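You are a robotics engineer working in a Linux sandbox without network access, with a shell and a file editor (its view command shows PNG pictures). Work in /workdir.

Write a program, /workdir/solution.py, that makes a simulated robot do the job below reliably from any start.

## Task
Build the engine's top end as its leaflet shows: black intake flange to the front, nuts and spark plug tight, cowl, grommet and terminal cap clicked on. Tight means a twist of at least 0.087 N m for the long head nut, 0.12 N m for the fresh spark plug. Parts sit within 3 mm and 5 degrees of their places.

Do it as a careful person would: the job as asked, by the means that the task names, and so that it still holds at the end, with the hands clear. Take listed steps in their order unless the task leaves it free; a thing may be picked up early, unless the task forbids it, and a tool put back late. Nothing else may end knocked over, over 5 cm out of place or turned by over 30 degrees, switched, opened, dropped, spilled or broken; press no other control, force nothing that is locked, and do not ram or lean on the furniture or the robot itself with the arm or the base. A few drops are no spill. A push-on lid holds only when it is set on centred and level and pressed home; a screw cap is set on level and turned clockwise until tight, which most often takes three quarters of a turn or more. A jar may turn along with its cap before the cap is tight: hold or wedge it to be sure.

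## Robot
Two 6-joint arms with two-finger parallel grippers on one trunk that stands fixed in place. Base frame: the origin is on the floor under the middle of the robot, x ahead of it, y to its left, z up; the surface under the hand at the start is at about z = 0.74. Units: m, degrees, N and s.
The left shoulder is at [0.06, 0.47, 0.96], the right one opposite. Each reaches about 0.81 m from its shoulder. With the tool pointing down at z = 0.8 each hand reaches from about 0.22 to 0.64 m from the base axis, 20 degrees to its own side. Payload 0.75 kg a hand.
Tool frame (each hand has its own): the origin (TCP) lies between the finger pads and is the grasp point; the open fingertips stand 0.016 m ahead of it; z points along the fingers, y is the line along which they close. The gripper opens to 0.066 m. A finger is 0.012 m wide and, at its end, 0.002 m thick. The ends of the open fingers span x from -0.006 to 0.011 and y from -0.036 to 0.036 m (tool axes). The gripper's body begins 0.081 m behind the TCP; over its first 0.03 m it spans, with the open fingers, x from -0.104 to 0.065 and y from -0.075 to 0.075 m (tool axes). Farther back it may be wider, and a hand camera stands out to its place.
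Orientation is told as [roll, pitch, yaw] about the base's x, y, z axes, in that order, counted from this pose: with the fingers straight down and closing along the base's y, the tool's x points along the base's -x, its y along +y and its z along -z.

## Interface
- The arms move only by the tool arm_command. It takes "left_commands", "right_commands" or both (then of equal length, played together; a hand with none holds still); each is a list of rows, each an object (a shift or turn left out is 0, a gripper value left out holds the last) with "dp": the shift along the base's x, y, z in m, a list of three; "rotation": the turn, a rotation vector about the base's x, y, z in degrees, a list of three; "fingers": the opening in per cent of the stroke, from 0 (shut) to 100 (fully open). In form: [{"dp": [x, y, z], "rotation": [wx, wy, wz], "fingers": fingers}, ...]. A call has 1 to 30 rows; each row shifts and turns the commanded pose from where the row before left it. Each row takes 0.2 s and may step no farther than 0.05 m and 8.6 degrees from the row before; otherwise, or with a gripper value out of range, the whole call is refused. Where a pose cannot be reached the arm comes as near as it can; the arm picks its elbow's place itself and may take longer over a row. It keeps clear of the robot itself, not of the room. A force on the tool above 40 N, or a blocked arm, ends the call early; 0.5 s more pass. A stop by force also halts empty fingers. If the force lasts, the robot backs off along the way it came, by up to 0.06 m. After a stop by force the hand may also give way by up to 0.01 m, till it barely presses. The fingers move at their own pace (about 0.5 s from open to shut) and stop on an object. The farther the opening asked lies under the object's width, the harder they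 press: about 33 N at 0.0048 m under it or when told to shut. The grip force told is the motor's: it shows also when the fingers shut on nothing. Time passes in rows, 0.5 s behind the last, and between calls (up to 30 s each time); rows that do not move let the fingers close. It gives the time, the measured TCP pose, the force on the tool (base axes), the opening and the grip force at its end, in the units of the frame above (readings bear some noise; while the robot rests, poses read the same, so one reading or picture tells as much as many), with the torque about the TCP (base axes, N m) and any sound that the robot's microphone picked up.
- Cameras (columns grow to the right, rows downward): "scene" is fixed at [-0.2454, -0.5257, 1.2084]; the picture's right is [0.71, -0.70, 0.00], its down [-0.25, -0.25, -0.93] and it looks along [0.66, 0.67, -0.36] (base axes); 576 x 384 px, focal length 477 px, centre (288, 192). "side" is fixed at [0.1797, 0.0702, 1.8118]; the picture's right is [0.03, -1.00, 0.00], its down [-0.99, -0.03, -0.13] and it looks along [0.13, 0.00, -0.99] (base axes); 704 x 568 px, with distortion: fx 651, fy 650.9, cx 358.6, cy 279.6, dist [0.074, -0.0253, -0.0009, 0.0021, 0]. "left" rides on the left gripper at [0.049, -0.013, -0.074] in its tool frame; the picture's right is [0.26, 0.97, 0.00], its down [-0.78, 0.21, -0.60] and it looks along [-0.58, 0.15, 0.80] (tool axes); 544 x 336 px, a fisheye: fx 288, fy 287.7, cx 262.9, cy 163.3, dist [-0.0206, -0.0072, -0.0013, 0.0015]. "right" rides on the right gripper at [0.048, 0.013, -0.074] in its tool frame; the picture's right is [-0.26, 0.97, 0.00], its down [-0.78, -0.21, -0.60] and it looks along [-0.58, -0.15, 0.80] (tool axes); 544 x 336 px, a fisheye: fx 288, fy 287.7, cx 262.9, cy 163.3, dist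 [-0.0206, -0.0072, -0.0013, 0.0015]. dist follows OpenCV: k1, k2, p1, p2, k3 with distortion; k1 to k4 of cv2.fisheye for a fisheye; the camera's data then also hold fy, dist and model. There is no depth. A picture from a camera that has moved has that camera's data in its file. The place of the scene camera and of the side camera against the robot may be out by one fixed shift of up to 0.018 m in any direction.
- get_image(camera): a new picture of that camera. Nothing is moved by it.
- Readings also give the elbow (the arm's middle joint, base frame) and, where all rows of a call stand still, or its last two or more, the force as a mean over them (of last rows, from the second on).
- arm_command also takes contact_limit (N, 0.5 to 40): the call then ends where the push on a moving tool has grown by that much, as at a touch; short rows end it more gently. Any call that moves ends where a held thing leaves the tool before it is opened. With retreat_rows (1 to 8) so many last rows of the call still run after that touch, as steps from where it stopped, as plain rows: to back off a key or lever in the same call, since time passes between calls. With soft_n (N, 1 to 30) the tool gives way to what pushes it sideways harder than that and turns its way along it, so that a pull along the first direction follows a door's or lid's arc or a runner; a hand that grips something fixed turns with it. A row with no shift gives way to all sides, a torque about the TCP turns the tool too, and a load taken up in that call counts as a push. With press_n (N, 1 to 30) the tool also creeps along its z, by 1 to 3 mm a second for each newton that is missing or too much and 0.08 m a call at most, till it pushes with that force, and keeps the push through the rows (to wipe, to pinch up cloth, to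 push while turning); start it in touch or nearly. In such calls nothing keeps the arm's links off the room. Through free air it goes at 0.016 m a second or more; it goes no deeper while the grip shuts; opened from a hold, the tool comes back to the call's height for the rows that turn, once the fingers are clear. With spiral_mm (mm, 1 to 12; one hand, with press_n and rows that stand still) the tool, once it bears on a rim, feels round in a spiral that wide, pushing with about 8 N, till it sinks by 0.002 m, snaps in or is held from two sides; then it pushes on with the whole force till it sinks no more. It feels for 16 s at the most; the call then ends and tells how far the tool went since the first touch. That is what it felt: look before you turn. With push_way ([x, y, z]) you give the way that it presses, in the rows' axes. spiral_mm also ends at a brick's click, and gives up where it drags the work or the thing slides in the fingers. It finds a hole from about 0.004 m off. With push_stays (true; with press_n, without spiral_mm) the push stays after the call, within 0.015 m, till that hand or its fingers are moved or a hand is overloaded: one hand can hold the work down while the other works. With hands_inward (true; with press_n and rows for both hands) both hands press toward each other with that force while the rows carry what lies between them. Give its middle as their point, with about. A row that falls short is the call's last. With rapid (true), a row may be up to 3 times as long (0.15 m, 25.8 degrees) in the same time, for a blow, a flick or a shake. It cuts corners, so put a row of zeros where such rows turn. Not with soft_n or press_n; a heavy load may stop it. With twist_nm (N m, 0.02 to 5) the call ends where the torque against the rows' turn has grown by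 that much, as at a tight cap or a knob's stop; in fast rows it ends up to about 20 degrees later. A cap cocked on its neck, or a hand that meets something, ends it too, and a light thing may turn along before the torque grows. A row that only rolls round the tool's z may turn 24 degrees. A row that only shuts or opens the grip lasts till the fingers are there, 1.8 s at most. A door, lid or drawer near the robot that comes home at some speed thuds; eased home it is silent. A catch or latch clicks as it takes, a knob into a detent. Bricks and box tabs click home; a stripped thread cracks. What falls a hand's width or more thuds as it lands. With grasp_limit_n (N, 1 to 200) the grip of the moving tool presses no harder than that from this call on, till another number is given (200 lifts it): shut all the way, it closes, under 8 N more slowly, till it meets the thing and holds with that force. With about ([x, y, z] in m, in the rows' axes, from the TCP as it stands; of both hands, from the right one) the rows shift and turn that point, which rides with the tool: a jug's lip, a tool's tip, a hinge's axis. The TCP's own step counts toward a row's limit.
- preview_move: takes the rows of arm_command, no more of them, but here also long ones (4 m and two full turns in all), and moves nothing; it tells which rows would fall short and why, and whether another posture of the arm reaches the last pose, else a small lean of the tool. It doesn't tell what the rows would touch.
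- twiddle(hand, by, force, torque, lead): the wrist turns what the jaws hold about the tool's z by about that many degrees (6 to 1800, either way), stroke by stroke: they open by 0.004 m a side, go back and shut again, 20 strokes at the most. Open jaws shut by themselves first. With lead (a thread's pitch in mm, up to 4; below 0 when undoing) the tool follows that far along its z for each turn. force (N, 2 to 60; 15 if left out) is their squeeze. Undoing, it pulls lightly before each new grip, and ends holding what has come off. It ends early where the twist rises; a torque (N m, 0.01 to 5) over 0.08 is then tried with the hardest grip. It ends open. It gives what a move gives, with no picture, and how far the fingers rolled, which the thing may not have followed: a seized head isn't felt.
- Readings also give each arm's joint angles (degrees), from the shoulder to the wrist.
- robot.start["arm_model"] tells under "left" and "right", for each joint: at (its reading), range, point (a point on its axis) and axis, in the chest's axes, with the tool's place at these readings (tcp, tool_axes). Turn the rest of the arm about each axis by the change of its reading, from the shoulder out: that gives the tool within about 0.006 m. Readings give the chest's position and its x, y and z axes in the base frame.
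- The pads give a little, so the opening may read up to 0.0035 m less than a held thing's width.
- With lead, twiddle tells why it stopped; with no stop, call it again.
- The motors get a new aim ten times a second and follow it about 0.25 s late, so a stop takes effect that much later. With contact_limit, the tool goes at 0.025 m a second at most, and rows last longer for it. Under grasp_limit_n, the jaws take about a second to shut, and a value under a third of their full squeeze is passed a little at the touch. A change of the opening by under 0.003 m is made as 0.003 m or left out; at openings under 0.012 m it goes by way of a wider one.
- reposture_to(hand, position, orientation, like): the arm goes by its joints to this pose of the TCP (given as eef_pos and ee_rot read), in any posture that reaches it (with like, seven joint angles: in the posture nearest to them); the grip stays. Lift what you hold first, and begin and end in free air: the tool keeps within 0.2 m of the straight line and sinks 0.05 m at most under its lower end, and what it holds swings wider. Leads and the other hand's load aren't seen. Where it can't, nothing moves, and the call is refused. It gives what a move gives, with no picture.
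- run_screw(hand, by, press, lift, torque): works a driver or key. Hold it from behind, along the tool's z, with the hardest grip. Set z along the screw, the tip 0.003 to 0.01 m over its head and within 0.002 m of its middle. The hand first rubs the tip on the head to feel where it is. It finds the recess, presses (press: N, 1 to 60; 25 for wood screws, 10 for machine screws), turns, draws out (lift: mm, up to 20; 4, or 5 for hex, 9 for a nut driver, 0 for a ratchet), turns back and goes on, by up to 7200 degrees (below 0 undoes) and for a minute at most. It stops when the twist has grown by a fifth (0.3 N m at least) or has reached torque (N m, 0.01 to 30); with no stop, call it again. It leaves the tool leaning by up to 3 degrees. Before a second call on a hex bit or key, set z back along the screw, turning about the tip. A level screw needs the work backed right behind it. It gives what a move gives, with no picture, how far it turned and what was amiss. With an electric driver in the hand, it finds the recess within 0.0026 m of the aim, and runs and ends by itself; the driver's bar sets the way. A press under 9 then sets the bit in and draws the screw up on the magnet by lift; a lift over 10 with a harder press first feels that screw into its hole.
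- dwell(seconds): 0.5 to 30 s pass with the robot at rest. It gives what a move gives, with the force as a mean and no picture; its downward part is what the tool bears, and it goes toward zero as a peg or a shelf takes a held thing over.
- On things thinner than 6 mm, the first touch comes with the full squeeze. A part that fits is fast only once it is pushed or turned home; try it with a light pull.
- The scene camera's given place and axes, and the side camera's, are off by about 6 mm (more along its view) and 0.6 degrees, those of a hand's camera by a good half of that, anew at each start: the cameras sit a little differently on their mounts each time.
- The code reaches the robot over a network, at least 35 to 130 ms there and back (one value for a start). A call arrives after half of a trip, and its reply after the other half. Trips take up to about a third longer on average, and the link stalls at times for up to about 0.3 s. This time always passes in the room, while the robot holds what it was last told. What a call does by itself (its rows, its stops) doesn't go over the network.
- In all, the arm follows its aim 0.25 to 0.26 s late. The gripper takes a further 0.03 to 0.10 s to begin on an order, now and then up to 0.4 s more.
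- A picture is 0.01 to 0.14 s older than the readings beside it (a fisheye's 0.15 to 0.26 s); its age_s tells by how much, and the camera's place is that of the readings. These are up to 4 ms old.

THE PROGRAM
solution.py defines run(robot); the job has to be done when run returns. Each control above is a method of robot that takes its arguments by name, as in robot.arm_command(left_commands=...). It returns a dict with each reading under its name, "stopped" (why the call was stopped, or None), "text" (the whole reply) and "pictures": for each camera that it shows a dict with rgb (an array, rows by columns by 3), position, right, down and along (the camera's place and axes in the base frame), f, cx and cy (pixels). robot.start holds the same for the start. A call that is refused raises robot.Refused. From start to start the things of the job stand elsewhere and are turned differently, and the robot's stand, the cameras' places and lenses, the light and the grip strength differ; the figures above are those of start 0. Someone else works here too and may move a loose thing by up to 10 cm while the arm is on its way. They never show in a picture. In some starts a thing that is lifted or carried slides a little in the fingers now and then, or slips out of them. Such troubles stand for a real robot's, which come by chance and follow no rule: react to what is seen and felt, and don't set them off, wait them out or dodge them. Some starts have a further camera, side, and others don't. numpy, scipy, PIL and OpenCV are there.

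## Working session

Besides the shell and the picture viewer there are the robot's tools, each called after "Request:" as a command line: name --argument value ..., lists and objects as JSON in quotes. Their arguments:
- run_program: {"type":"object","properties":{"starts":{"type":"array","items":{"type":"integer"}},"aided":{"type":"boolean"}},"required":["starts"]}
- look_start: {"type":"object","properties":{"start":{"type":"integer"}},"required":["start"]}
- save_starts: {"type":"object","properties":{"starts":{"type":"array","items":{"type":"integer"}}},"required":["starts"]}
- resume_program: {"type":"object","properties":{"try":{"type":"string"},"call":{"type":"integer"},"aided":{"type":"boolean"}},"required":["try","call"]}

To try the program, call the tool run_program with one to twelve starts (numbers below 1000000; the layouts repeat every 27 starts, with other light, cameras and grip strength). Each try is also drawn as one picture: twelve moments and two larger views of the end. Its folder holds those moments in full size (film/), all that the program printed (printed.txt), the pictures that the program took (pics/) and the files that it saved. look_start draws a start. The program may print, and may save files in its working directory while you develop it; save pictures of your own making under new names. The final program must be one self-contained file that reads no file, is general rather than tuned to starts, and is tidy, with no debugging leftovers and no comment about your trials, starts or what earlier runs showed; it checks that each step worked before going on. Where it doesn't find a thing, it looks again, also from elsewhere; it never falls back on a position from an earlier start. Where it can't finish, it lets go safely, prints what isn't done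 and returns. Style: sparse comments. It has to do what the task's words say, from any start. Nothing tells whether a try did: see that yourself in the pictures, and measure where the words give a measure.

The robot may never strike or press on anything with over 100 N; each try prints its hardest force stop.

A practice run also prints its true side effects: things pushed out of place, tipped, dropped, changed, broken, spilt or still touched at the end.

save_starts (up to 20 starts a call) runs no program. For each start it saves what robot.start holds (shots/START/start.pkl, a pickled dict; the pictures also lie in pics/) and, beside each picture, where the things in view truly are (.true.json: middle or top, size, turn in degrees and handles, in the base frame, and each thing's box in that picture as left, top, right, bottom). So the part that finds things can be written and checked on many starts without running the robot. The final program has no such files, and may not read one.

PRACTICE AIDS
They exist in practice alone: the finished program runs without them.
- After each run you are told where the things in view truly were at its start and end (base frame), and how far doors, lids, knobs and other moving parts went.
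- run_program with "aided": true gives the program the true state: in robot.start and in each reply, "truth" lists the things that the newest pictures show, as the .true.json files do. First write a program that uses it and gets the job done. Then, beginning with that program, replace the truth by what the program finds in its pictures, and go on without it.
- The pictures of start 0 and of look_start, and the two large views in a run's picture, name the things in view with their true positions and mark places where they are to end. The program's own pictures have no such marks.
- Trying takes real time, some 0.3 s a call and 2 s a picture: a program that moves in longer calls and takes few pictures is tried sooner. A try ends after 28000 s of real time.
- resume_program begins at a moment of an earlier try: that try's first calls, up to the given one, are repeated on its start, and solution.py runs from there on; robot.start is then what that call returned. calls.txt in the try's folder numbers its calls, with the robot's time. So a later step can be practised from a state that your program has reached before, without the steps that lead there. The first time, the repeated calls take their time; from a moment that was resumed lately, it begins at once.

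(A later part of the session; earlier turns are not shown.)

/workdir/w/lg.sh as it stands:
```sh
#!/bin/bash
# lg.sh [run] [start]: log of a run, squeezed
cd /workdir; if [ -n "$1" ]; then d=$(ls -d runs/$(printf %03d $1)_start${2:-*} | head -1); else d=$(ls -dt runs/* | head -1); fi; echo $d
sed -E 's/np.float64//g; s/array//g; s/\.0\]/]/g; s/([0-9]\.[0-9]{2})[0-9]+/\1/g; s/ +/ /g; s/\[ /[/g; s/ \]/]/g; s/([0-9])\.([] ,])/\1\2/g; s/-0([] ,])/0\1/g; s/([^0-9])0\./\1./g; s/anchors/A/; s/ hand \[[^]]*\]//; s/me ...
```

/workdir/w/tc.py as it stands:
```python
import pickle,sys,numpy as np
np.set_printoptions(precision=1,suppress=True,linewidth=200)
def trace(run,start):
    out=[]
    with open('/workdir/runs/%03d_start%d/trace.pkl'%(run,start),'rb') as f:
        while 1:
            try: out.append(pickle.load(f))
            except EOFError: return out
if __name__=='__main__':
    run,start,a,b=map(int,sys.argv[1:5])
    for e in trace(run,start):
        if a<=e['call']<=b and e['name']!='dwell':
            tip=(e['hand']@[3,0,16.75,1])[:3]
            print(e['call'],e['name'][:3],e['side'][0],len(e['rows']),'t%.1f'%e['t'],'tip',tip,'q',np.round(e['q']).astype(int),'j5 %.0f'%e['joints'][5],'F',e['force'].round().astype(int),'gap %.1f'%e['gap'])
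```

```bash
cd /workdir; cat w/src/e_arm.py w/src/f_room.py; cat w/full.py w/b52.py w/wa.sh w/lr.sh
```

```text
# ---------------------------------------------------------------- the arms

class Calibration:
    """Takes joint readings to the true pose of the fingers, learned from pictures of the engine."""
    SPREAD = np.r_[0.3, 0.3, 4, 60, 60, 4, 0.01, 3, 3, 3, 3, 3, 0.02, 0.15, 0.15, 0.8, 0.8, 0.02, 0.3, 0.3, 0.3, 0.6, 0.6, 0.6]

    def __init__(self, shoulder):
        self.shoulder, self.values, self.sights = shoulder, np.zeros(24), []

    def terms(self, values):
        return nudged(self.shoulder, values[:6]), values[6:12], values[12:18], nudged(np.eye(4), values[18:])

    def hand(self, q, values=None, torques=None):
        base, zero, flex, tool = self.terms(self.values if values is None else values)
        return base @ links(q + zero + flex * (weight_torques(q) if torques is None else torques))[2] @ tool

    def joints(self, T):
        base, zero, flex, tool = self.terms(self.values)
        q = joints_for(inverse(base) @ T @ inverse(tool)) - zero
        return q - flex * weight_torques(q)

    def learn(self, q, T, information):
        slack = np.linalg.inv(information + np.diag(spread(10, 50.0) ** -2)) + np.diag(spread(0.1, 0.4) ** 2)
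        self.sights.append((q, T, np.linalg.inv(np.linalg.cholesky(slack))))
        Q, seen, weights = map(np.array, zip(*self.sights))
        torques = weight_torques(Q)

        def misfit(values):
            miss = np.einsum('nij,nj->ni', weights, offset(seen, self.hand(Q, values, torques)))
            miss *= (1 + (miss ** 2).sum(1, keepdims=True) / 40) ** -0.25
            return np.r_[miss.ravel(), values / self.SPREAD]
        self.values = least_squares(misfit, self.values, x_scale=self.SPREAD, max_nfev=12).x


class Arm:
    """One arm. Its joints trail their command by a sag and a band of friction, which every move allows for."""
    GIVE = np.array([0.3, 0.28, 0.45, 1.3, 1.2, 1.5])
    LEAST = np.array([0.2, 0.15, 0.15, 0, 0, 0])
    LEANS = np.array([turn('z', way) @ turn('y', angle) @ turn('z', -way) for angle in range(25) for way in range(0, 360, 45)])

    def __init__(self, rig, side):
        self.rig, self.side = rig, side
        s = 1 if side == 'left' else -1
        self.shoulder = shift(60, s * 470, 960)
        self.parked = joints_for(inverse(self.shoulder) @ tool_pose((330, s * 370, 1040), -s * 20, 3))
        self.calibration = Calibration(shift(-500, 0, -740) @ self.shoulder)
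        self.mount = inverse(self.shoulder @ links(self.q)[2]) @ camera_pose(rig.robot.start['pictures'][side])
        self.command, self.bias, self.drift = self.q, np.zeros(6), np.eye(4)
        self.held, self.held_gap, self.slipped = None, 0.0, False

    def reading(self, name):
        return np.array(self.rig.reply[f'{self.side}_{name}'], float)

    @property
    def q(self):
        T = np.eye(4)
        T[:3, :3] = Rotation.from_euler('xyz', self.reading('ee_rot'), degrees=True).as_matrix()
        return joints_for(inverse(self.shoulder) @ shift(*self.reading('eef_pos') * 1000) @ T @ DOWN)

    @property
    def hand(self):
        return self.drift @ self.calibration.hand(self.q)

    @property
    def pose(self):
        """Lets the arm stand as the parent frame of what it holds."""
        return self.hand

    def joints(self, T):
        return self.calibration.joints(inverse(self.drift) @ T)

    @property
    def gap(self):
        return float(self.reading('finger_gap')) * 1000

    @property
    def base(self):
        return self.calibration.terms(self.calibration.values)[0]

    @property
    def is_parked(self):
        return np.abs(self.q - self.parked).max() < 3

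    def reach(self, T):
        """Joint readings for T. Where it is out of reach, the hand leans about its point as little as it has to."""
        point = shift(*carry(T, self.point))
        Q = self.joints(point @ self.LEANS @ inverse(point) @ T)
        possible = joint_margin(Q) > -3
        if not possible.any():
            raise Trouble(f'the {self.side} arm cannot reach that far')
        return Q[possible.argmax()]

    def jacobian(self, q, point):
        """How a point of the hand moves for a degree of each joint."""
        points = carry(self.calibration.hand(q + 0.01 * np.eye(7, 6)), [point])[:, 0]
        return (points[:6] - points[6]).T / 0.01

    def finished(self, reply, command):
        """False where the robot stopped early."""
        self.command = self.q if reply['stopped'] else np.array(command, float)
        if self.held and (self.gap < 0.4 * self.held_gap or 'left the tool' in str(reply['stopped'])):
            self.slipped = True
            raise Trouble(f'the {self.held.kind.name} slipped from the fingers')
        return not reply['stopped']

    def order(self, command):
        """Commands the joints outright. Rows add up their errors; this does not."""
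        T = self.shoulder @ links(command)[2]
        like = np.insert(command * ([-1, 1, 1, -1, 1, -1] if self.side == 'left' else 1), 2, 0)
        angles = Rotation.from_matrix((T @ DOWN)[:3, :3]).as_euler('xyz', degrees=True)
        try:
            reply = self.rig.call('reposture_to', hand=self.side, position=list(T[:3, 3] / 1000), orientation=list(angles), like=list(like))
        except Trouble as trouble:
            log('REFUSED', trouble, command.round())
            return self.play([command])
        return self.finished(reply, command)

    def play(self, steps, **options):
        """Plays joint commands as rows; a plain number among them sets the fingers' gap."""
        rows, last = [], self.command
        for step in steps:
            if np.ndim(step):
                d = offset(links(step)[2], links(last)[2])
                count = int(max(norm(d[:3]) / 8.5, norm(d[3:]) / 48)) + 1
                rows += [dict(dp=list(d[3:] / 1000 / count), rotation=list(d[:3] / count))] * count
                last = step
            else:
                rows.append(dict(fingers=float(np.clip(step / WIDE * 100, 0, 100))))
        return all(self.finished(self.rig.call('arm_command', **{self.side + '_commands': rows[i:i + 30]}, **options), last)
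                   for i in range(0, len(rows), 30))

    def command_for(self, q, start):
        """The command that takes the joints from start to q."""
        load, way = weight_torques(q), np.clip((q - start) / 0.15, -1, 1)
        sag = np.array([0, 0.12 + 0.138 * load[1], 0.46, 0.9 * load[3], 0.07, 0])
        band = np.array([0.12, 0.2 + 0.09 * load[1], 0.46, 0.22, 0.26, 0.2])
        return q - sag + way * band - self.bias

    def move(self, q):
        if not self.order(self.command_for(q, self.q)):
            raise Trouble(f'the {self.side} arm was stopped on its way')

    def follow(self, path, **options):
        """Moves the joints through these readings in one sweep, with gaps among them as in play."""
        last, steps = self.q, []
        for step in path:
            steps.append(self.command_for(step, last) if np.ndim(step) else step)
            last = step if np.ndim(step) else last
        return self.play(steps, **options)

    @property
    def point(self):
        """The point of the hand whose place matters most."""
        return self.held.local[:3, 3] if self.held else TIP

    def miss(self, T):
        return carry(self.hand, self.point) - carry(T, self.point)

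    def step(self, T, learn=0.0):
        """One short move to T. The coarse big joints stay put where the others can make up for them."""
        q = self.reach(T)
        idle, J = np.abs(self.q - q) < self.LEAST, self.jacobian(q, self.point) * [[1], [1], [0.4]]
        change, free = (self.q - q) * idle, J * ~idle
        q = q + change - np.linalg.solve(free.T @ free + 0.4 * np.eye(6), free.T @ J @ change)
        self.move(q)
        self.bias = np.clip(self.bias + learn * ~idle * (self.q - q), -0.5, 0.5)

    def steer(self, T):
        """Goes straight to T, after a first short step that takes up the slack of the joints."""
        start = self.hand
        d = offset(T, start)
        length = max(norm(d[3:]), 2 * norm(d[:3]))
        for part in ([2.5 / length] if length > 7 else []) + list(np.linspace(0, 1, int(length / 30) + 2)[1:]):
            self.step(nudged(start, d * part))

    def hover(self, T, tolerance=0.6, tries=5):
        """Comes down to T in free air, again and again till it knows how the joints trail on that way."""
        for k in range(tries):
            self.step(shift(z=6) @ T)
            self.step(T, learn=1 / (k + 1.6))
            miss = self.miss(T)
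            if norm(miss[:2]) < tolerance and abs(miss[2]) < 2.5 * tolerance:
                break

    def fingers(self, gap, force=None):
        self.play([gap, gap], **({} if force is None else dict(grasp_limit_n=force)))

    def shove(self, point, force):
        """Adds this force at a point of the hand to what the soft joints press with."""
        return self.play([self.command + self.GIVE * np.degrees(force @ self.jacobian(self.q, point)) / 1000])

    def relax(self):
        """Stops pressing on whatever the hand touches."""
        self.move(self.q)

    def trust(self, view):
        """Takes the hand's pose as it was found in a picture."""
        self.drift = view.hand.local @ inverse(self.calibration.hand(view.q))

    def look(self):
        self.rig.rest()
        picture = self.rig.call('get_image', camera=self.side)['pictures'][self.side]
        view = View(picture, self.hand, self.mount, self.gap)
        view.arm, view.q = self, self.q
        return view


def camera_pose(picture):
    T = shift(*np.array(picture['position']) * 1000)
    T[:3, :3] = Rotation.from_matrix(np.c_[picture['right'], picture['down'], picture['along']]).as_matrix()
    return T


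class Rig:
    def __init__(self, robot):
        self.robot, self.reply, self.still, self.clicks = robot, dict(robot.start), False, 0
        self.left, self.right = self.arms = Arm(self, 'left'), Arm(self, 'right')

    def call(self, name, **arguments):
        try:
            reply = getattr(self.robot, name)(**arguments)
        except self.robot.Refused as refusal:
            raise Trouble(f'the robot refused: {refusal}') from refusal
        self.reply.update({k: v for k, v in reply.items() if k != 'pictures'})
        self.still = name in ('dwell', 'get_image')
        self.clicks += any('snap' in line or 'click' in line for line in reply['text'].splitlines() if line.startswith('heard'))
        return reply

    def rest(self):
        """Pictures come late, so the arms have to stand for a moment first."""
        if not self.still:
            self.call('dwell', seconds=0.5)

    def other(self, arm):
        return self.right if arm is self.left else self.left


# ---------------------------------------------------------------- keeping clear

def skin(solids, pitch):
    """Points spread over the faces of four-sided solids."""
    points = []
    for solid in solids:
        low, high = solid.corners[:4], solid.corners[4:]
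        for t in np.linspace(0, 1, int(norm(high - low).max() / pitch) + 2):
            ring = low + t * (high - low)
            for a, b in zip(ring, np.roll(ring, -1, 0)):
                points.append(np.linspace(a, b, int(norm(b - a) / pitch) + 1, endpoint=False))
    return np.concatenate(points)


PALM_SOLIDS = [*[Solid(s * np.array([(38, 0), (24, 75), (-24, 75), (-38, 0)]), -108, -80, show='') for s in (1, -1)],
               Solid(rectangle(34, 50, x=49), -108, -80, show=''), Solid(rectangle(70, 56, x=-70), -150, -88, show=''),
               Solid(rectangle(70, 70), -230, -108, show='')]
PALM = skin(PALM_SOLIDS, 18)
BALLS = np.array([(0, 0, -5, 38), (0, 35, -55, 38), (0, -35, -55, 38), (0, 45, -105, 45), (0, -45, -105, 45),
                  (-72, 0, -115, 45), (45, 0, -92, 38), (0, 0, -165, 48)], float)


@lru_cache
def finger_skin(gap, pitch):
    return skin(finger_solids(gap), pitch)


def finger_ridges(gap):
    """Points along the long edges of the fingers' ends."""
    return np.concatenate([np.linspace(s.corners[4:], s.corners[:4], 40)[:11].reshape(-1, 3) for s in finger_solids(gap)[::2]])


def hand_shape(gap):
    return Shape(*finger_solids(gap, 's'), *PALM_SOLIDS)


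def forearm(arm, Q):
    elbow, wrist, _ = (arm.base @ T for T in links(Q))
    t = np.linspace(0, 1, 9)[:, None]
    return elbow[..., None, :3, 3] * t + wrist[..., None, :3, 3] * (1 - t)


def balls(arm, Q):
    return np.concatenate([carry(arm.calibration.hand(Q), BALLS[:, :3]), forearm(arm, Q)], -2), np.r_[BALLS[:, 3], [45] * 9]


def apart(arm, Q, other, q=None):
    """Room between this arm, at each of the readings Q, and the other."""
    (here, r), (there, s) = balls(arm, Q), balls(other, other.q if q is None else q)
    return (norm(here[..., None, :] - there) - r[:, None] - s).min((-1, -2))


def widened(image, radius):
    pitch = radius // 4
    steps = square_grid(radius - pitch)
    disc = (norm(steps) < radius - pitch + 0.3) & ((steps % max(pitch, 1) == 0) | (np.abs(steps) == radius - pitch)).all(-1)
    return cv2.dilate(cv2.dilate(image, np.ones((2 * pitch + 1,) * 2, np.uint8)), disc.astype(np.uint8))


class Relief:
    """The height of everything on the table on a 1 mm grid, and how deep the robot would reach into it."""
    CORNER, SIZE = np.array([-400, -480]), (840, 1120)

    def __init__(self, bodies, floor):
        self.heights = floor.copy()
        for body in bodies:
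            for solid in body.shape.solids:
                corners, T = carry(body.pose, solid.corners), body.pose @ solid.place
                cells = np.clip(corners[:, :2] - self.CORNER, 0, np.array(self.SIZE) - 2)
                (x0, y0), (x1, y1) = cells.min(0).astype(int), cells.max(0).astype(int) + 2
                mask = np.zeros((x1 - x0, y1 - y0), np.uint8)
                cv2.fillConvexPoly(mask, cv2.convexHull(np.round(cells - [x0, y0]).astype(np.int32)[:, ::-1].copy()), 1)
                if lean(T) < 10 and solid.holes and solid.holes[0][2] > 10:
                    cv2.circle(mask, tuple(np.round(T[:2, 3] - self.CORNER - [x0, y0]).astype(int)[::-1].tolist()), int(solid.holes[0][2]), 0, -1)
                patch = self.heights[x0:x1, y0:y1]
                patch[mask > 0] = np.maximum(patch[mask > 0], corners[:, 2].max())
        self.maps = {0: self.heights}

    def depth(self, points, margin):
        if margin not in self.maps:
            self.maps[margin] = widened(self.heights, margin)
        i, j = (np.clip((points[..., k] - (self.CORNER[k] - 0.5)).astype(np.int32), 0, self.SIZE[k] - 1) for k in (0, 1))
        return np.maximum((self.maps[margin].take(i * self.SIZE[1] + j) - points[..., 2]).max(-1), 0)

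    def arm_depth(self, arm, Q, margin=0):
        palm = carry(arm.calibration.hand(Q), PALM) - [0, 0, 4 + margin]
        return np.maximum(self.depth(palm, 10 + margin), self.depth(forearm(arm, Q) - [0, 0, 40 + margin], 36))

    def reach_depth(self, arm, Q, margin):
        """The same for the whole arm with its fingers and its load."""
        points = finger_skin(round(arm.gap), 9)
        if arm.held:
            points = np.r_[points, carry(arm.held.local, arm.held.shape.corners[::2])]
        fingers = carry(arm.calibration.hand(Q), points) - [0, 0, margin]
        return np.maximum(self.depth(fingers, 4 + margin), self.arm_depth(arm, Q, margin))


def arc(start, goal, pace=1.0):
    """Joint readings from start to goal, evenly by the joints and a row apart."""
    poses = links(np.linspace(start, goal, 9))[2]
    d = offset(poses[1:], poses[:-1])
    count = max(norm(d[:, :3]).sum() / 6.5, norm(d[:, 3:]).sum() / 28, np.abs(goal - start).max() / 8) / pace
    return np.linspace(start, goal, int(count + 0.999) + 1)[1:]


def sweep(arm, path):
    """A long move through free air."""
    arm.bias, arm.drift = np.zeros(6), np.eye(4)
    if not arm.follow(path):
        raise Trouble(f'the {arm.side} arm was stopped on its way')
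    arm.move(path[-1])


def raised(q, height):
    """Joint readings with the hand that much higher, drawn in where the arm would have to stretch."""
    T = shift(z=height) @ links(q)[2]
    wrist = T[:3, 3] - HAND * T[:3, 2]
    T[:2, 3] -= unit(wrist[:2]) * max(0, norm(wrist[:2]) - np.sqrt(max(590 ** 2 - wrist[2] ** 2, 0)))
    up = joints_for(T)
    return np.clip(np.where(np.abs(up - q) < 60, up, q), JOINT_LOW + 3, JOINT_HIGH - 3) if height else q


def route(arm, goal, relief):
    """Way points to the goal by the joints, and how near the way comes to anything."""
    start, best = arm.q, None
    for first, last in sorted(np.ndindex(5, 5), key=sum):
        stops = [start, raised(start, 55 * first), raised(goal, 55 * last), goal]
        Q = np.concatenate([[start]] + [arc(a, b, 0.5) for a, b in zip(stops, stops[1:])])
        gap = apart(arm, Q, arm.rig.other(arm))
        risk = np.maximum(relief.reach_depth(arm, Q, 1), -gap)
        cost = 30 * risk.sum() + relief.reach_depth(arm, Q, 14).sum() + np.maximum(25 - gap, 0).sum() + 0.5 * len(Q)
        if best is None or cost < best[0]:
            best = cost, stops, risk[3:-2].max(initial=0)
        if cost <= 0.5 * len(Q):
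            break
    return best[1:]


def travel(arm, goal, relief, make_way=True):
    """Goes to these joint readings clear of all things. The other arm makes way if it has to and holds nothing."""
    stops, risk = route(arm, goal, relief)
    other = arm.rig.other(arm)
    if risk > 6 and make_way and not (other.held or other.is_parked):
        travel(other, other.parked, relief, False)
        stops, risk = route(arm, goal, relief)
    if risk > 6:
        raise Trouble(f'the {arm.side} arm has no free way')
    sweep(arm, [q for a, b in zip(stops, stops[1:]) for q in arc(a, b, 0.7 if arm.held else 1.0)] or [goal])


RESUME = os.path.exists('/workdir/w/resume.txt') and open('/workdir/w/resume.txt').read().split()
_print = print
def print(*a, **k):
    if not str(a[0]).startswith("Trying"): _print(*a, **k)
class Late(BaseException): pass
_deliver, _secure = Job.deliver, Job.secure
def deliver(self, seat):
    if time.time() - DEV['t0'] > LIMIT: raise Late()
    log('=== deliver', self.seats.index(seat), seat.kind.name, 't=%.0f' % self.rig.reply['time_s'], 'real %.0f' % (time.time() - DEV['t0']))
    save(self.bench, 'c%d' % DEV['calls'], self.seats); return _deliver(self, seat)
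def secure(self, seat):
    if seat.lead or seat.kind in PRESS_GAP: save(self.bench, 'c%d' % DEV['calls'], self.seats)
    return _secure(self, seat)
Job.deliver, Job.secure = deliver, secure
SKIP, SPECIAL, LIMIT, TRIES = (), None, 9000, 6
def run(robot):
    try:
        if RESUME and robot.start['time_s'] > 1:
            job = Job.__new__(Job); job.bench = load(robot, int(RESUME[0]), RESUME[1]); job.rig, job.seats = job.bench.rig, job.bench.seats
        else:
            job = Job(robot); job.get_ready()
        Job.TRIES = TRIES
        try:
            if SPECIAL: SPECIAL(job)
            for i, seat in enumerate(job.seats if not SPECIAL else ()):
                try:
                    if not seat.done and i not in SKIP: job.mount(seat)
                except Trouble as trouble:
                    log('STOPPED', trouble)
                    if seat.kind not in (WASHER, NUT, GROMMET, BASE_GASKET, COPPER_GASKET, COWL): break
        except Late: log('LATE')
        job.stand_clear()
        print('done', sum(s.done for s in job.seats), 't=%.0f' % job.rig.reply['time_s'], 'real %.0f' % (time.time() - DEV['t0']), 'cpu %.0f' % time.process_time())
    except Exception:
        log(traceback.format_exc()); print(traceback.format_exc()[-700:])

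LIMIT = 2300
SKIP = range(13, 16)
def secure(self, seat): return True
Job.secure = secure
#!/bin/bash
# wa.sh run start [kind] : one line per attempt
/workdir/w/lg.sh $1 $2 | awk -v K="${3:-washer}" '/=== deliver/{on=index($0,K)>0} on' | grep -E "=== deliver|\] plan|\] gap|TROUBLE|examine|set down|check|at grasp" | awk '!(/ plan /&&p==substr($0,index($0," way "))){print} / plan /{p=substr($0,index($0," way "))} /===/{p=""}' | sed -E 's/^\[([0-9]+)\|([0-9]+)\] === deliver ([0-9]+) .*/\n#\3@\1|\2/; s/^\[[0-9|]+\] //; s/examine [a-z ]+(right|left) \[\(\(([.0-9]+)\), \(\[[^]]*\]\), ([0-9]+)\)\]/ex \2 l\3/; s/plan [a-z ]+(right|left) cost/\1/; s/ direct [0-9inf]+//; s/ w [0-9.]+ end [0-9]+//; s/ for [0-9.]+ force//; s/TROUBLE the [a-z]+ /!/; s/set down.*/SET/; s/check [a-z ]+ ([.0-9]+) .*/SEAT \1/; s/at grasp (\[[^]]*\]).*/\1/; s/ from the fingers//; s/ the washer//; s/ lean 0//' | awk '{ if ($1 ~ /^#/) printf "\n%s ", $0; else if (NF) printf "%s; ", $0 }' | cut -c1-${4:-260}; echo
#!/bin/bash
# lr.sh run start from to : log lines by call number
/workdir/w/lg.sh $1 $2 | awk -F'[[|]' -v a=$3 -v b=$4 'NR>1 && $2>=a && $2<=b' | grep -v "last look\|\] found" | awk '!(/ plan /&&p==substr($0,index($0," plan "))){print} / plan /{p=substr($0,index($0," plan "))}' | cut -c1-${5:-170}
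```

```bash
cd /workdir; w/lr.sh 052 260 150 400 200; echo ------; w/lr.sh 052 267 320 470 200
```

```text
------ls: cannot access 'runs/042_start260': No such file or directory
sed: can't read /log.txt: No such file or directory
ls: cannot access 'runs/042_start267': No such file or directory
sed: can't read /log.txt: No such file or directory
```

```bash
cd /workdir; w/lr.sh 52 260 150 400 200; echo ------; w/lr.sh 52 267 320 470 200
```

```text
[188|45] === deliver 0 base gasket t=218 real 439
[188|45] plan base gasket left cost 42 direct 42 pick 29 way 17 w 60 end 8 tilt 42 
[199|47] examine base gasket left [((.96), ([.53, .04, .8]), 1)] TRUE[-135 270 16] err[.4 .2 .4] tilt 0
[199|47] plan base gasket left cost 43 direct 43 pick 30 way 17 w 60 end 8 tilt 42 
[213|48] at grasp [2.1 -1.2 1] F [-2 2 1]
[216|48] at grasp [2 -.7 .9] F [-1 1 4]
[221|48] at grasp [1.7 -1.3 1.4] F [-1 1 2]
[226|48] at grasp [.8 -.5 .7] F [-1 1 2]
[227|48] STOP arm_command stopped in row 2 (left hand): the force on the tool passed its limit at 40 N (the readings are from after the stop); the commanded pose is now the Md one []
[227|48] gap 59.8 for 60 force 7.2 miss [3.1 -2 .8]
[232|48] watch [240 10 88 0] 77
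[237|50] M .80/173 .60/118 A .84 .63 grip [-1.7 -.5 -2.8 -2.2 -.2 .8] at [1.8 -.9 173.1] lean 1.0 gap 59.8 F [7 -8 0] TRUE[2 -1 174] err[-.2 .1 -.2] tilt 1
[242|52] M .83/173 .71/112 A .79 .64 grip [.1 0 .1 -.2 0 .3] at [.4 .1 165.2] lean .3 gap 59.8 F [7 -9 0] TRUE[0 0 166] err[.4 0 0] tilt 0
[252|52] hover [.3 0 .1 0 1 .8]
[256|54] M .81/155 .65/100 A .68 .65 grip [.2 0 .1 0 0 .1] at [-.1 .4 149.3] lean .1 gap 59.8 F [1 -1 1] TRUE[0 0 150] err[-.1 .4 .1] tilt 0
[261|56] M .88/138 .58/88 A .63 .61 grip [-.2 .3 0 -.1 0 0] at [-.8 .9 118.7] lean .5 gap 59.8 F [-3 5 0] TRUE[-1 1 120] err[.3 -.1 -.5] tilt 1
[266|58] M .84/94 .60/52 A .63 .53 grip [-.1 .3 .1 0 0 0] at [-.3 1 95] lean .7 gap 59.8 F [-1 0 2] TRUE[0 1 96] err[-.3 -.1 -.3] tilt 1
[274|60] check base gasket .73 [-.3 .7 .2] lean .5 TRUE[0 1 83] err[-.3 -.3 -.2] yaw 0 tilt 0
[274|60] === deliver 1 barrel t=331 real 570
[274|60] plan barrel left cost 92 direct inf pick 11 way 15 w 58 end 19 tilt 30 stage [-174 76 0] lean 0
[285|62] examine barrel left [((.9), ([-.44, .01, .36]), 0)] TRUE[86 180 24] err[.8 -.2 -.6] tilt 0
[294|64] intake .27
[294|64] plan barrel left cost 93 direct inf pick 12 way 15 w 58 end 19 tilt 30 stage [-174 76 0] lean 0
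[308|65] at grasp [.3 -.8 .3] F [0 0 2]
[309|65] gap 57.5 for 58 force 32.9 miss [.6 .3 -1.3]
[313|65] STOP arm_command stopped in row 8 (left hand): the held thing left the tool; the commanded pose is now the Md one []
[313|65] TROUBLE the barrel slipped from the fingers
[317|65] === deliver 1 barrel t=392 real 620
------
[321|72] M .77/420 .67/401 A .68 .79 grip [0 -.1 0 0 0 0] at [.2 .5 118.5] lean .0 gap 57.6 F [1 0 0] TRUE[-3 0 143] err[.1 .5 -.5] tilt 0
[322|72] hover [0 0 .1 .2 .2 3.7]
[326|74] M .69/389 .66/346 A .77 .66 grip [-.1 .2 -.1 .1 .1 0] at [.3 .1 103.3] lean .5 gap 57.6 F [0 0 -1] TRUE[-3 0 127] err[.1 .1 .3] tilt 0
[331|76] M .70/371 .69/271 A .69 .62 grip [.2 -.3 .2 -.3 -.1 .2] at [-.3 -1.1 83.2] lean .4 gap 57.6 F [0 1 0] TRUE[-3 -1 108] err[-.2 0 -.8] tilt 0
[339|78] check barrel .69 [.4 -.7 .2] lean .7 TRUE[-3 0 108] err[.1 -.7 -.5] yaw 0 tilt 0
[339|78] === deliver 2 copper gasket t=426 real 699
[339|78] plan copper gasket left cost 2 direct 2 pick 1 way 31 w 54 end 1 tilt 0 
[350|80] examine copper gasket left [((.95), ([.03, -.11, .49]), 1)] TRUE[-135 180 16] err[-.4 .2 0] tilt 0
[350|80] plan copper gasket left cost 2 direct 2 pick 1 way 10 w 54 end 1 tilt 0 
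[360|81] at grasp [.2 -.5 -.3] F [-2 0 1]
[361|81] gap 53.4 for 54 force 6.9 miss [1.7 -.3 -.3]
[365|81] STOP arm_command stopped in row 13 (left hand): the held thing left the tool; the commanded pose is now the Md one []
[365|81] SOUND {} ['heard: thud']
[365|81] TROUBLE the copper gasket slipped from the fingers
[369|81] === deliver 2 copper gasket t=467 real 732
[389|85] plan copper gasket left cost 114 direct 141 pick 77 way 53 w 54 end 1 tilt 18 stage [-136 271 15] lean 0
[400|87] examine copper gasket left [((1.0), ([-.14, -.04, .33]), 0)] TRUE[-42 96 1] err[-.6 .1 -.3] yaw 90 tilt 0
[412|88] touch [-.33 .18 .24] F [-5 2 6]
[413|88] gap 53.7 for 54 force 4.9 miss [1.5 -.3 0]
[414|88] STOP reposture_to stopped (left hand): the held thing left the tool; the commanded pose is now the Md one []
[414|88] TROUBLE the copper gasket slipped from the fingers
[418|88] === deliver 2 copper gasket t=533 real 783
[435|92] plan copper gasket left cost 115 direct 141 pick 77 way 67 w 54 end 1 tilt 18 stage [-136 271 15] lean 0
[444|94] examine copper gasket left [((1.0), ([-.15, .06, .35]), 0)] TRUE[-42 96 1] err[-.8 .1 -.3] tilt 0
[458|95] touch [.34 -.27 .37] F [-3 2 6]
[459|95] gap 53.7 for 54 force 4.6 miss [.5 -.4 .3]
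[460|95] STOP reposture_to stopped (left hand): the held thing left the tool; the commanded pose is now the Md one []
[460|95] TROUBLE the copper gasket slipped from the fingers
[464|95] === deliver 2 copper gasket t=595 real 834
```

```bash
cd /workdir; cat w/lg.sh; for d in runs/0[34]*_start* runs/05*_start*; do f=$d/log.txt; [ -f $f ] || continue; awk -v D=$(basename $d) '/=== deliver/{n++; k=$0; sub(/.*deliver /,"",k); sub(/ real.*/,"",k)} /\] gap /{g++; gl=$1} /left the tool/{ s=$0; sub(/: the held.*/,"",s); print D, "grasp#" g, k, gl, s}' $f; done | sed 's/stopped//; s/STOP//' | awk '{split($1,a,"start"); printf "L%d %s\n", a[2]%27, $0}' | grep -v "^L[0-9]* 051" | cut -c1-150 | grep arm_command
```

```text
#!/bin/bash
# lg.sh [run] [start]: log of a run, squeezed
cd /workdir; if [ -n "$1" ]; then d=$(ls -d runs/$(printf %03d $1)_start${2:-*} | head -1); else d=$(ls -dt runs/* | head -1); fi; echo $d
sed -E 's/np.float64//g; s/array//g; s/\.0\]/]/g; s/([0-9]\.[0-9]{2})[0-9]+/\1/g; s/ +/ /g; s/\[ /[/g; s/ \]/]/g; s/([0-9])\.([] ,])/\1\2/g; s/-0([] ,])/0\1/g; s/([^0-9])0\./\1./g; s/anchors/A/; s/ hand \[[^]]*\]//; s/measure/M/; s/ yaw -?0//' $d/log.txt | cut -c1-200
L0 037_start135 grasp#7 5 washer t=690 [570|139] [582|143]  arm_command  in row 1 (right hand)
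L0 037_start135 grasp#16 6 washer t=1506 [1144|211] [1145|211]  arm_command  in row 3 (right hand)
L0 037_start135 grasp#21 7 washer t=1856 [1386|244] [1387|244]  arm_command  in row 3 (left hand)
L0 037_start135 grasp#23 7 washer t=2003 [1505|260] [1506|260]  arm_command  in row 4 (left hand)
L0 037_start135 grasp#24 7 washer t=2056 [1556|266] [1557|266]  arm_command  in row 4 (left hand)
L0 037_start135 grasp#25 7 washer t=2116 [1608|272] [1609|272]  arm_command  in row 4 (left hand)
L0 037_start135 grasp#26 7 washer t=2177 [1651|278] [1652|278]  arm_command  in row 3 (left hand)
L0 037_start135 grasp#28 7 washer t=2312 [1756|289] [1757|289]  arm_command  in row 4 (left hand)
L0 037_start135 grasp#30 7 washer t=2450 [1870|302] [1871|302]  arm_command  in row 3 (left hand)
L0 037_start135 grasp#31 7 washer t=2503 [1915|308] [1922|310]  arm_command  in row 1 (left hand)
L0 037_start135 grasp#34 9 nut t=3011 [2164|332] [2246|344]  arm_command  in row 1 (right hand)
L0 049_start162 grasp#16 5 washer t=1154 [956|173] [962|173]  arm_command  in row 4 (right hand)
L2 049_start164 grasp#12 5 washer t=1069 [885|158] [890|158]  arm_command  in row 21 (right hand)
L2 049_start164 grasp#14 9 nut t=2371 [1767|325] [1773|325]  arm_command  in row 29 (right hand)
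L0 050_start216 grasp# 0 base gasket t=228  [210|48]  arm_command  in row 1 (left hand)
L0 050_start216 grasp#2 0 base gasket t=299 [275|57] [279|57]  arm_command  in row 13 (left hand)
L22 050_start238 grasp#1  [221|48] [225|48]  arm_command  in row 6 (right hand)
L6 052_start249 grasp#11 7 washer t=1016 [808|149] [811|149]  arm_command  in row 17 (right hand)
L17 052_start260 grasp#2 1 barrel t=331 [309|65] [313|65]  arm_command  in row 8 (left hand)
L24 052_start267 grasp#3 2 copper gasket t=426 [361|81] [365|81]  arm_command  in row 13 (left hand)
L24 052_start267 grasp#13 5 washer t=1054 [816|149] [843|155]  arm_command  in row 1 (left hand)
```

```bash
cd /workdir; ls runs/052_start260 runs/052_start260/film | head -60; cat runs/052_start260/printed.txt | tail -30 | cut -c1-400; python w/tc.py 52 260 308 316 | cut -c1-250
```

```text
runs/052_start260:
c188.state
c274.state
c317.state
calls.txt
film
film.png
log.txt
o0045.jpg
o0046.jpg
o0048.jpg
o0049.jpg
o0050.jpg
o0051.jpg
o0052.jpg
o0053.jpg
o0054.jpg
o0055.jpg
o0056.jpg
o0057.jpg
o0058.jpg
o0059.jpg
o0060.jpg
o0061.jpg
pics
printed.txt
solution.py
trace.pkl
v0000.pkl
v0000.png
v0001.pkl
v0001.png
v0002.pkl
v0002.png
v0003.pkl
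v0003.png
v0004.pkl
v0004.png
v0005.pkl
v0005.png
v0006.pkl
v0006.png
v0007.pkl
v0007.png
v0008.pkl
v0008.png
v0009.pkl
v0009.png
v0010.pkl
v0010.png
v0011.pkl
v0011.png
v0012.pkl
v0012.png
v0013.pkl
v0013.png
v0014.pkl
v0014.png
v0015.pkl
v0015.png
done 1 t=706 real 886 cpu 87
308 rep l 0 t381.2 tip [ 86.  175.5  38.5] q [-19  58  51 -20  43  39] j5 43 F [0 0 2] gap 65.9
309 arm l 2 t382.4 tip [ 86.4 176.5  36.9] q [-19  58  51 -19  43  38] j5 43 F [0 1 2] gap 57.5
310 rep l 0 t383.3 tip [ 85.1 176.7  37.4] q [-19  58  51 -19  43  38] j5 44 F [ 8 -4 -3] gap 57.5
311 rep l 0 t384.1 tip [ 83.8 178.   48.6] q [-19  57  51 -18  45  37] j5 45 F [ 5 -1 -5] gap 57.5
312 rep l 0 t384.9 tip [ 84.2 178.   67.4] q [-19  56  50 -18  47  36] j5 48 F [ 2 -1 -5] gap 57.5
313 arm l 30 t387.6 tip [ -3.  117.   96.2] q [-31  49  54  -4  60  -5] j5 60 F [ 0 -1  0] gap 0.0
314 arm l 2 t389.0 tip [ -3.  117.   96.2] q [-31  49  54  -4  60  -5] j5 60 F [ 1 -1  1] gap 65.7
315 rep l 0 t389.8 tip [ -3.  117.4  98.2] q [-31  49  53  -4  60  -5] j5 60 F [ 2  0 -2] gap 65.7
316 rep l 0 t390.6 tip [ -2.8 117.  111.4] q [-31  48  52  -3  62  -5] j5 62 F [ 0 -1 -3] gap 65.7
```

View /workdir/runs/052_start260/film.png

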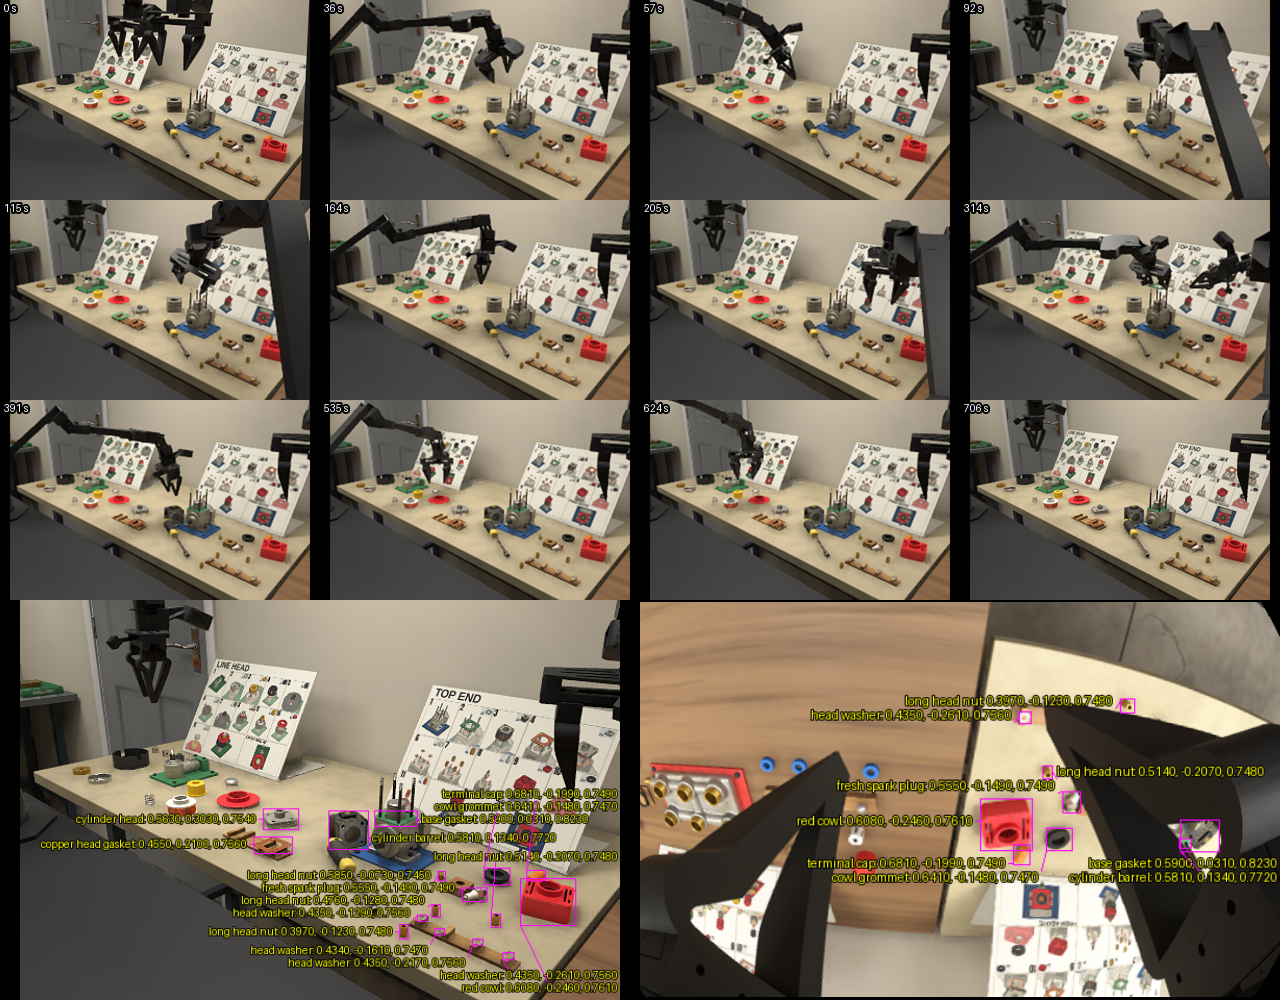

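```bash
cd /workdir; python w/tc.py 52 267 360 366 | cut -c1-200; python w/tc.py 52 249 807 812 | cut -c1-200;  python w/tc.py 50 216 274 280 | cut -c1-200; python w/tc.py 49 164 884 891 | cut -c1-200;  python w/tc.py 49 164 1766 1774 | cut -c1-200; python w/tc.py 50 238 220 226 | cut -c1-200
```

```text
360 rep l 0 t454.3 tip [-135.2  179.9    7.8] q [-28  23 124  -2  33 -28] j5 33 F [-2  0  1] gap 62.1
361 arm l 2 t456.6 tip [-133.7  180.     7.8] q [-28  23 124  -1  32 -28] j5 32 F [0 1 2] gap 53.4
362 rep l 0 t457.4 tip [-134.5  180.6   10.2] q [-28  22 124  -1  33 -28] j5 33 F [ 0  0 -3] gap 53.4
363 rep l 0 t458.3 tip [-132.9  179.7   25. ] q [-28  20 124  -1  35 -29] j5 35 F [ 1 -1 -3] gap 53.4
364 rep l 0 t459.2 tip [-132.   179.5   42.5] q [-28  17 123  -1  39 -28] j5 39 F [ 0  1 -3] gap 53.4
365 arm l 21 t463.2 tip [-18.1  60.  175.6] q [-34  31  70  -1  78 -35] j5 78 F [0 0 0] gap 33.0
366 arm l 2 t464.4 tip [-18.6  60.5 175.9] q [-34  31  70  -1  79 -35] j5 79 F [-2  1 -1] gap 60.9
807 rep r 0 t1094.8 tip [-155.9 -274.9    5.1] q [ 40  17 135  -1  25 -47] j5 25 F [-3 -2 12] gap 19.8
808 arm r 2 t1096.0 tip [-156.  -274.2    5.1] q [ 40  17 135  -1  25 -47] j5 25 F [-3 -3 12] gap 12.7
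809 rep r 0 t1096.9 tip [-156.1 -273.6    7.6] q [ 40  17 135  -1  26 -47] j5 26 F [ 0  0 -3] gap 12.7
810 rep r 0 t1097.9 tip [-154.4 -273.    35.5] q [ 40  12 135  -1  31 -47] j5 32 F [ 0  0 -2] gap 12.7
811 arm r 20 t1101.7 tip [-151.7 -287.    36.1] q [ 37  11 136  -2  31  22] j5 31 F [ 1  1 -2] gap 10.9
812 arm r 2 t1102.9 tip [-151.5 -287.3   36.1] q [ 37  11 136  -2  31  22] j5 31 F [0 0 0] gap 20.8
274 rep l 0 t361.7 tip [-189.1  268.2   -0.1] q [-41  15 142  -4  22 135] j5 22 F [-3  2 12] gap 63.8
275 arm l 2 t362.9 tip [-189.1  267.3   -0.1] q [-42  15 142  -4  21 135] j5 21 F [-1  1  9] gap 59.7
276 rep l 0 t363.7 tip [-190.2  268.4    2.1] q [-41  15 142  -4  22 136] j5 22 F [ 0 -1 -2] gap 59.7
277 rep l 0 t364.6 tip [-188.1  267.    28. ] q [-41   9 142  -4  28 135] j5 28 F [ 0  0 -3] gap 59.7
278 arm l 30 t371.5 tip [-151.1  269.1   54.3] q [-36   8 134  -4  36  18] j5 36 F [-1  1  1] gap 59.7
279 arm l 13 t376.4 tip [-132.8  267.3   38.1] q [-33  13 132  -5  34 -38] j5 34 F [ 2 -1  0] gap 31.9
280 arm l 2 t377.6 tip [-132.6  267.2   38.1] q [-33  13 132  -5  33 -38] j5 34 F [ 0 -1 -1] gap 65.7
884 rep r 0 t1116.9 tip [-146.7 -225.9    7.8] q [  23   29  116   43   35 -106] j5 36 F [-5 -6 11] gap 22.4
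885 arm r 2 t1119.3 tip [-144.8 -223.1    8.4] q [  23   30  115   44   35 -107] j5 35 F [-1  0  8] gap 12.6
886 rep r 0 t1120.2 tip [-144.7 -223.    10.7] q [  23   29  115   44   36 -106] j5 36 F [ 0  1 -3] gap 12.6
887 rep r 0 t1121.0 tip [-144.6 -222.1   27.7] q [  23   27  115   42   38 -103] j5 38 F [ 1  0 -4] gap 12.6
888 arm l 21 t1126.7 tip [  1.5  64.9 208.5] q [-27  49  45 -51  72 126] j5 72 F [-6  3  0] gap 65.8
889 rep l 0 t1127.6 tip [  1.   64.5 207.4] q [-27  49  46 -51  72 127] j5 72 F [ 8 -4  0] gap 65.8
890 arm r 21 t1133.7 tip [-17.8 -15.4 177.5] q [42 45 47  1 65 -5] j5 66 F [-4 -4 -1] gap 0.0
891 arm r 2 t1134.9 tip [-17.9 -15.  177.6] q [42 45 47  1 65 -5] j5 65 F [3 3 0] gap 21.0
1766 rep r 0 t2407.2 tip [ -11.4 -303.2    1.4] q [  19   35  106  -18   18 -151] j5 18 F [-2 -1  2] gap 19.6
1767 arm r 2 t2408.4 tip [ -10.6 -303.9    1. ] q [  19   35  106  -19   18 -152] j5 18 F [-2 -2  4] gap 10.5
1768 rep r 0 t2409.3 tip [ -10.5 -303.7    3.2] q [  19   35  106  -18   18 -152] j5 18 F [ 1  0 -2] gap 10.5
1769 rep r 0 t2410.2 tip [  -9.6 -305.1   25.7] q [  19   32  106  -16   21 -154] j5 21 F [ 3  1 -3] gap 10.5
1770 rep r 0 t2411.0 tip [ -11.5 -304.8   49.1] q [  19   29  106  -13   25 -158] j5 24 F [ 0  0 -3] gap 10.5
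1771 rep r 0 t2411.9 tip [  -9.4 -303.4   74.8] q [  19   25  105  -11   28 -159] j5 28 F [ 1  1 -3] gap 10.5
1772 arm r 30 t2419.1 tip [ -67.6 -238.9  143.3] q [ 43  23  99 -47  60   4] j5 60 F [ 1  0 -2] gap 10.5
1773 arm r 30 t2425.4 tip [ -90.2 -172.4  104.3] q [ 59  40  97 -75  75 134] j5 75 F [0 0 1] gap 0.0
1774 arm r 2 t2426.6 tip [ -90.3 -172.5  103.9] q [ 59  40  97 -75  75 134] j5 75 F [-1  0 -1] gap 17.8
220 rep r 0 t287.3 tip [-151.6 -216.7    7. ] q [ 38  25 120   7  31 -55] j5 31 F [-3 -2  5] gap 20.3
221 arm r 2 t289.6 tip [-151.1 -215.2    6.9] q [ 39  25 120   7  31 -54] j5 31 F [0 0 4] gap 12.7
222 rep r 0 t290.5 tip [-152.  -215.2   10. ] q [ 38  24 120   7  32 -55] j5 32 F [ 2  2 -3] gap 12.7
223 rep r 0 t291.3 tip [-150.6 -214.6   29.1] q [ 38  21 120   7  35 -54] j5 35 F [ 0  0 -2] gap 12.7
224 arm r 30 t298.1 tip [-108.3 -272.    80.1] q [ 28  16 115   1  48  62] j5 48 F [-3 -2  1] gap 12.7
225 arm r 6 t299.9 tip [-103.6 -277.1   27.3] q [ 27  23 116   1  39  74] j5 39 F [1 0 2] gap 0.0
226 arm r 2 t301.1 tip [-104.5 -277.6   27.2] q [ 27  23 116   1  39  74] j5 39 F [-2  0  0] gap 21.0
```

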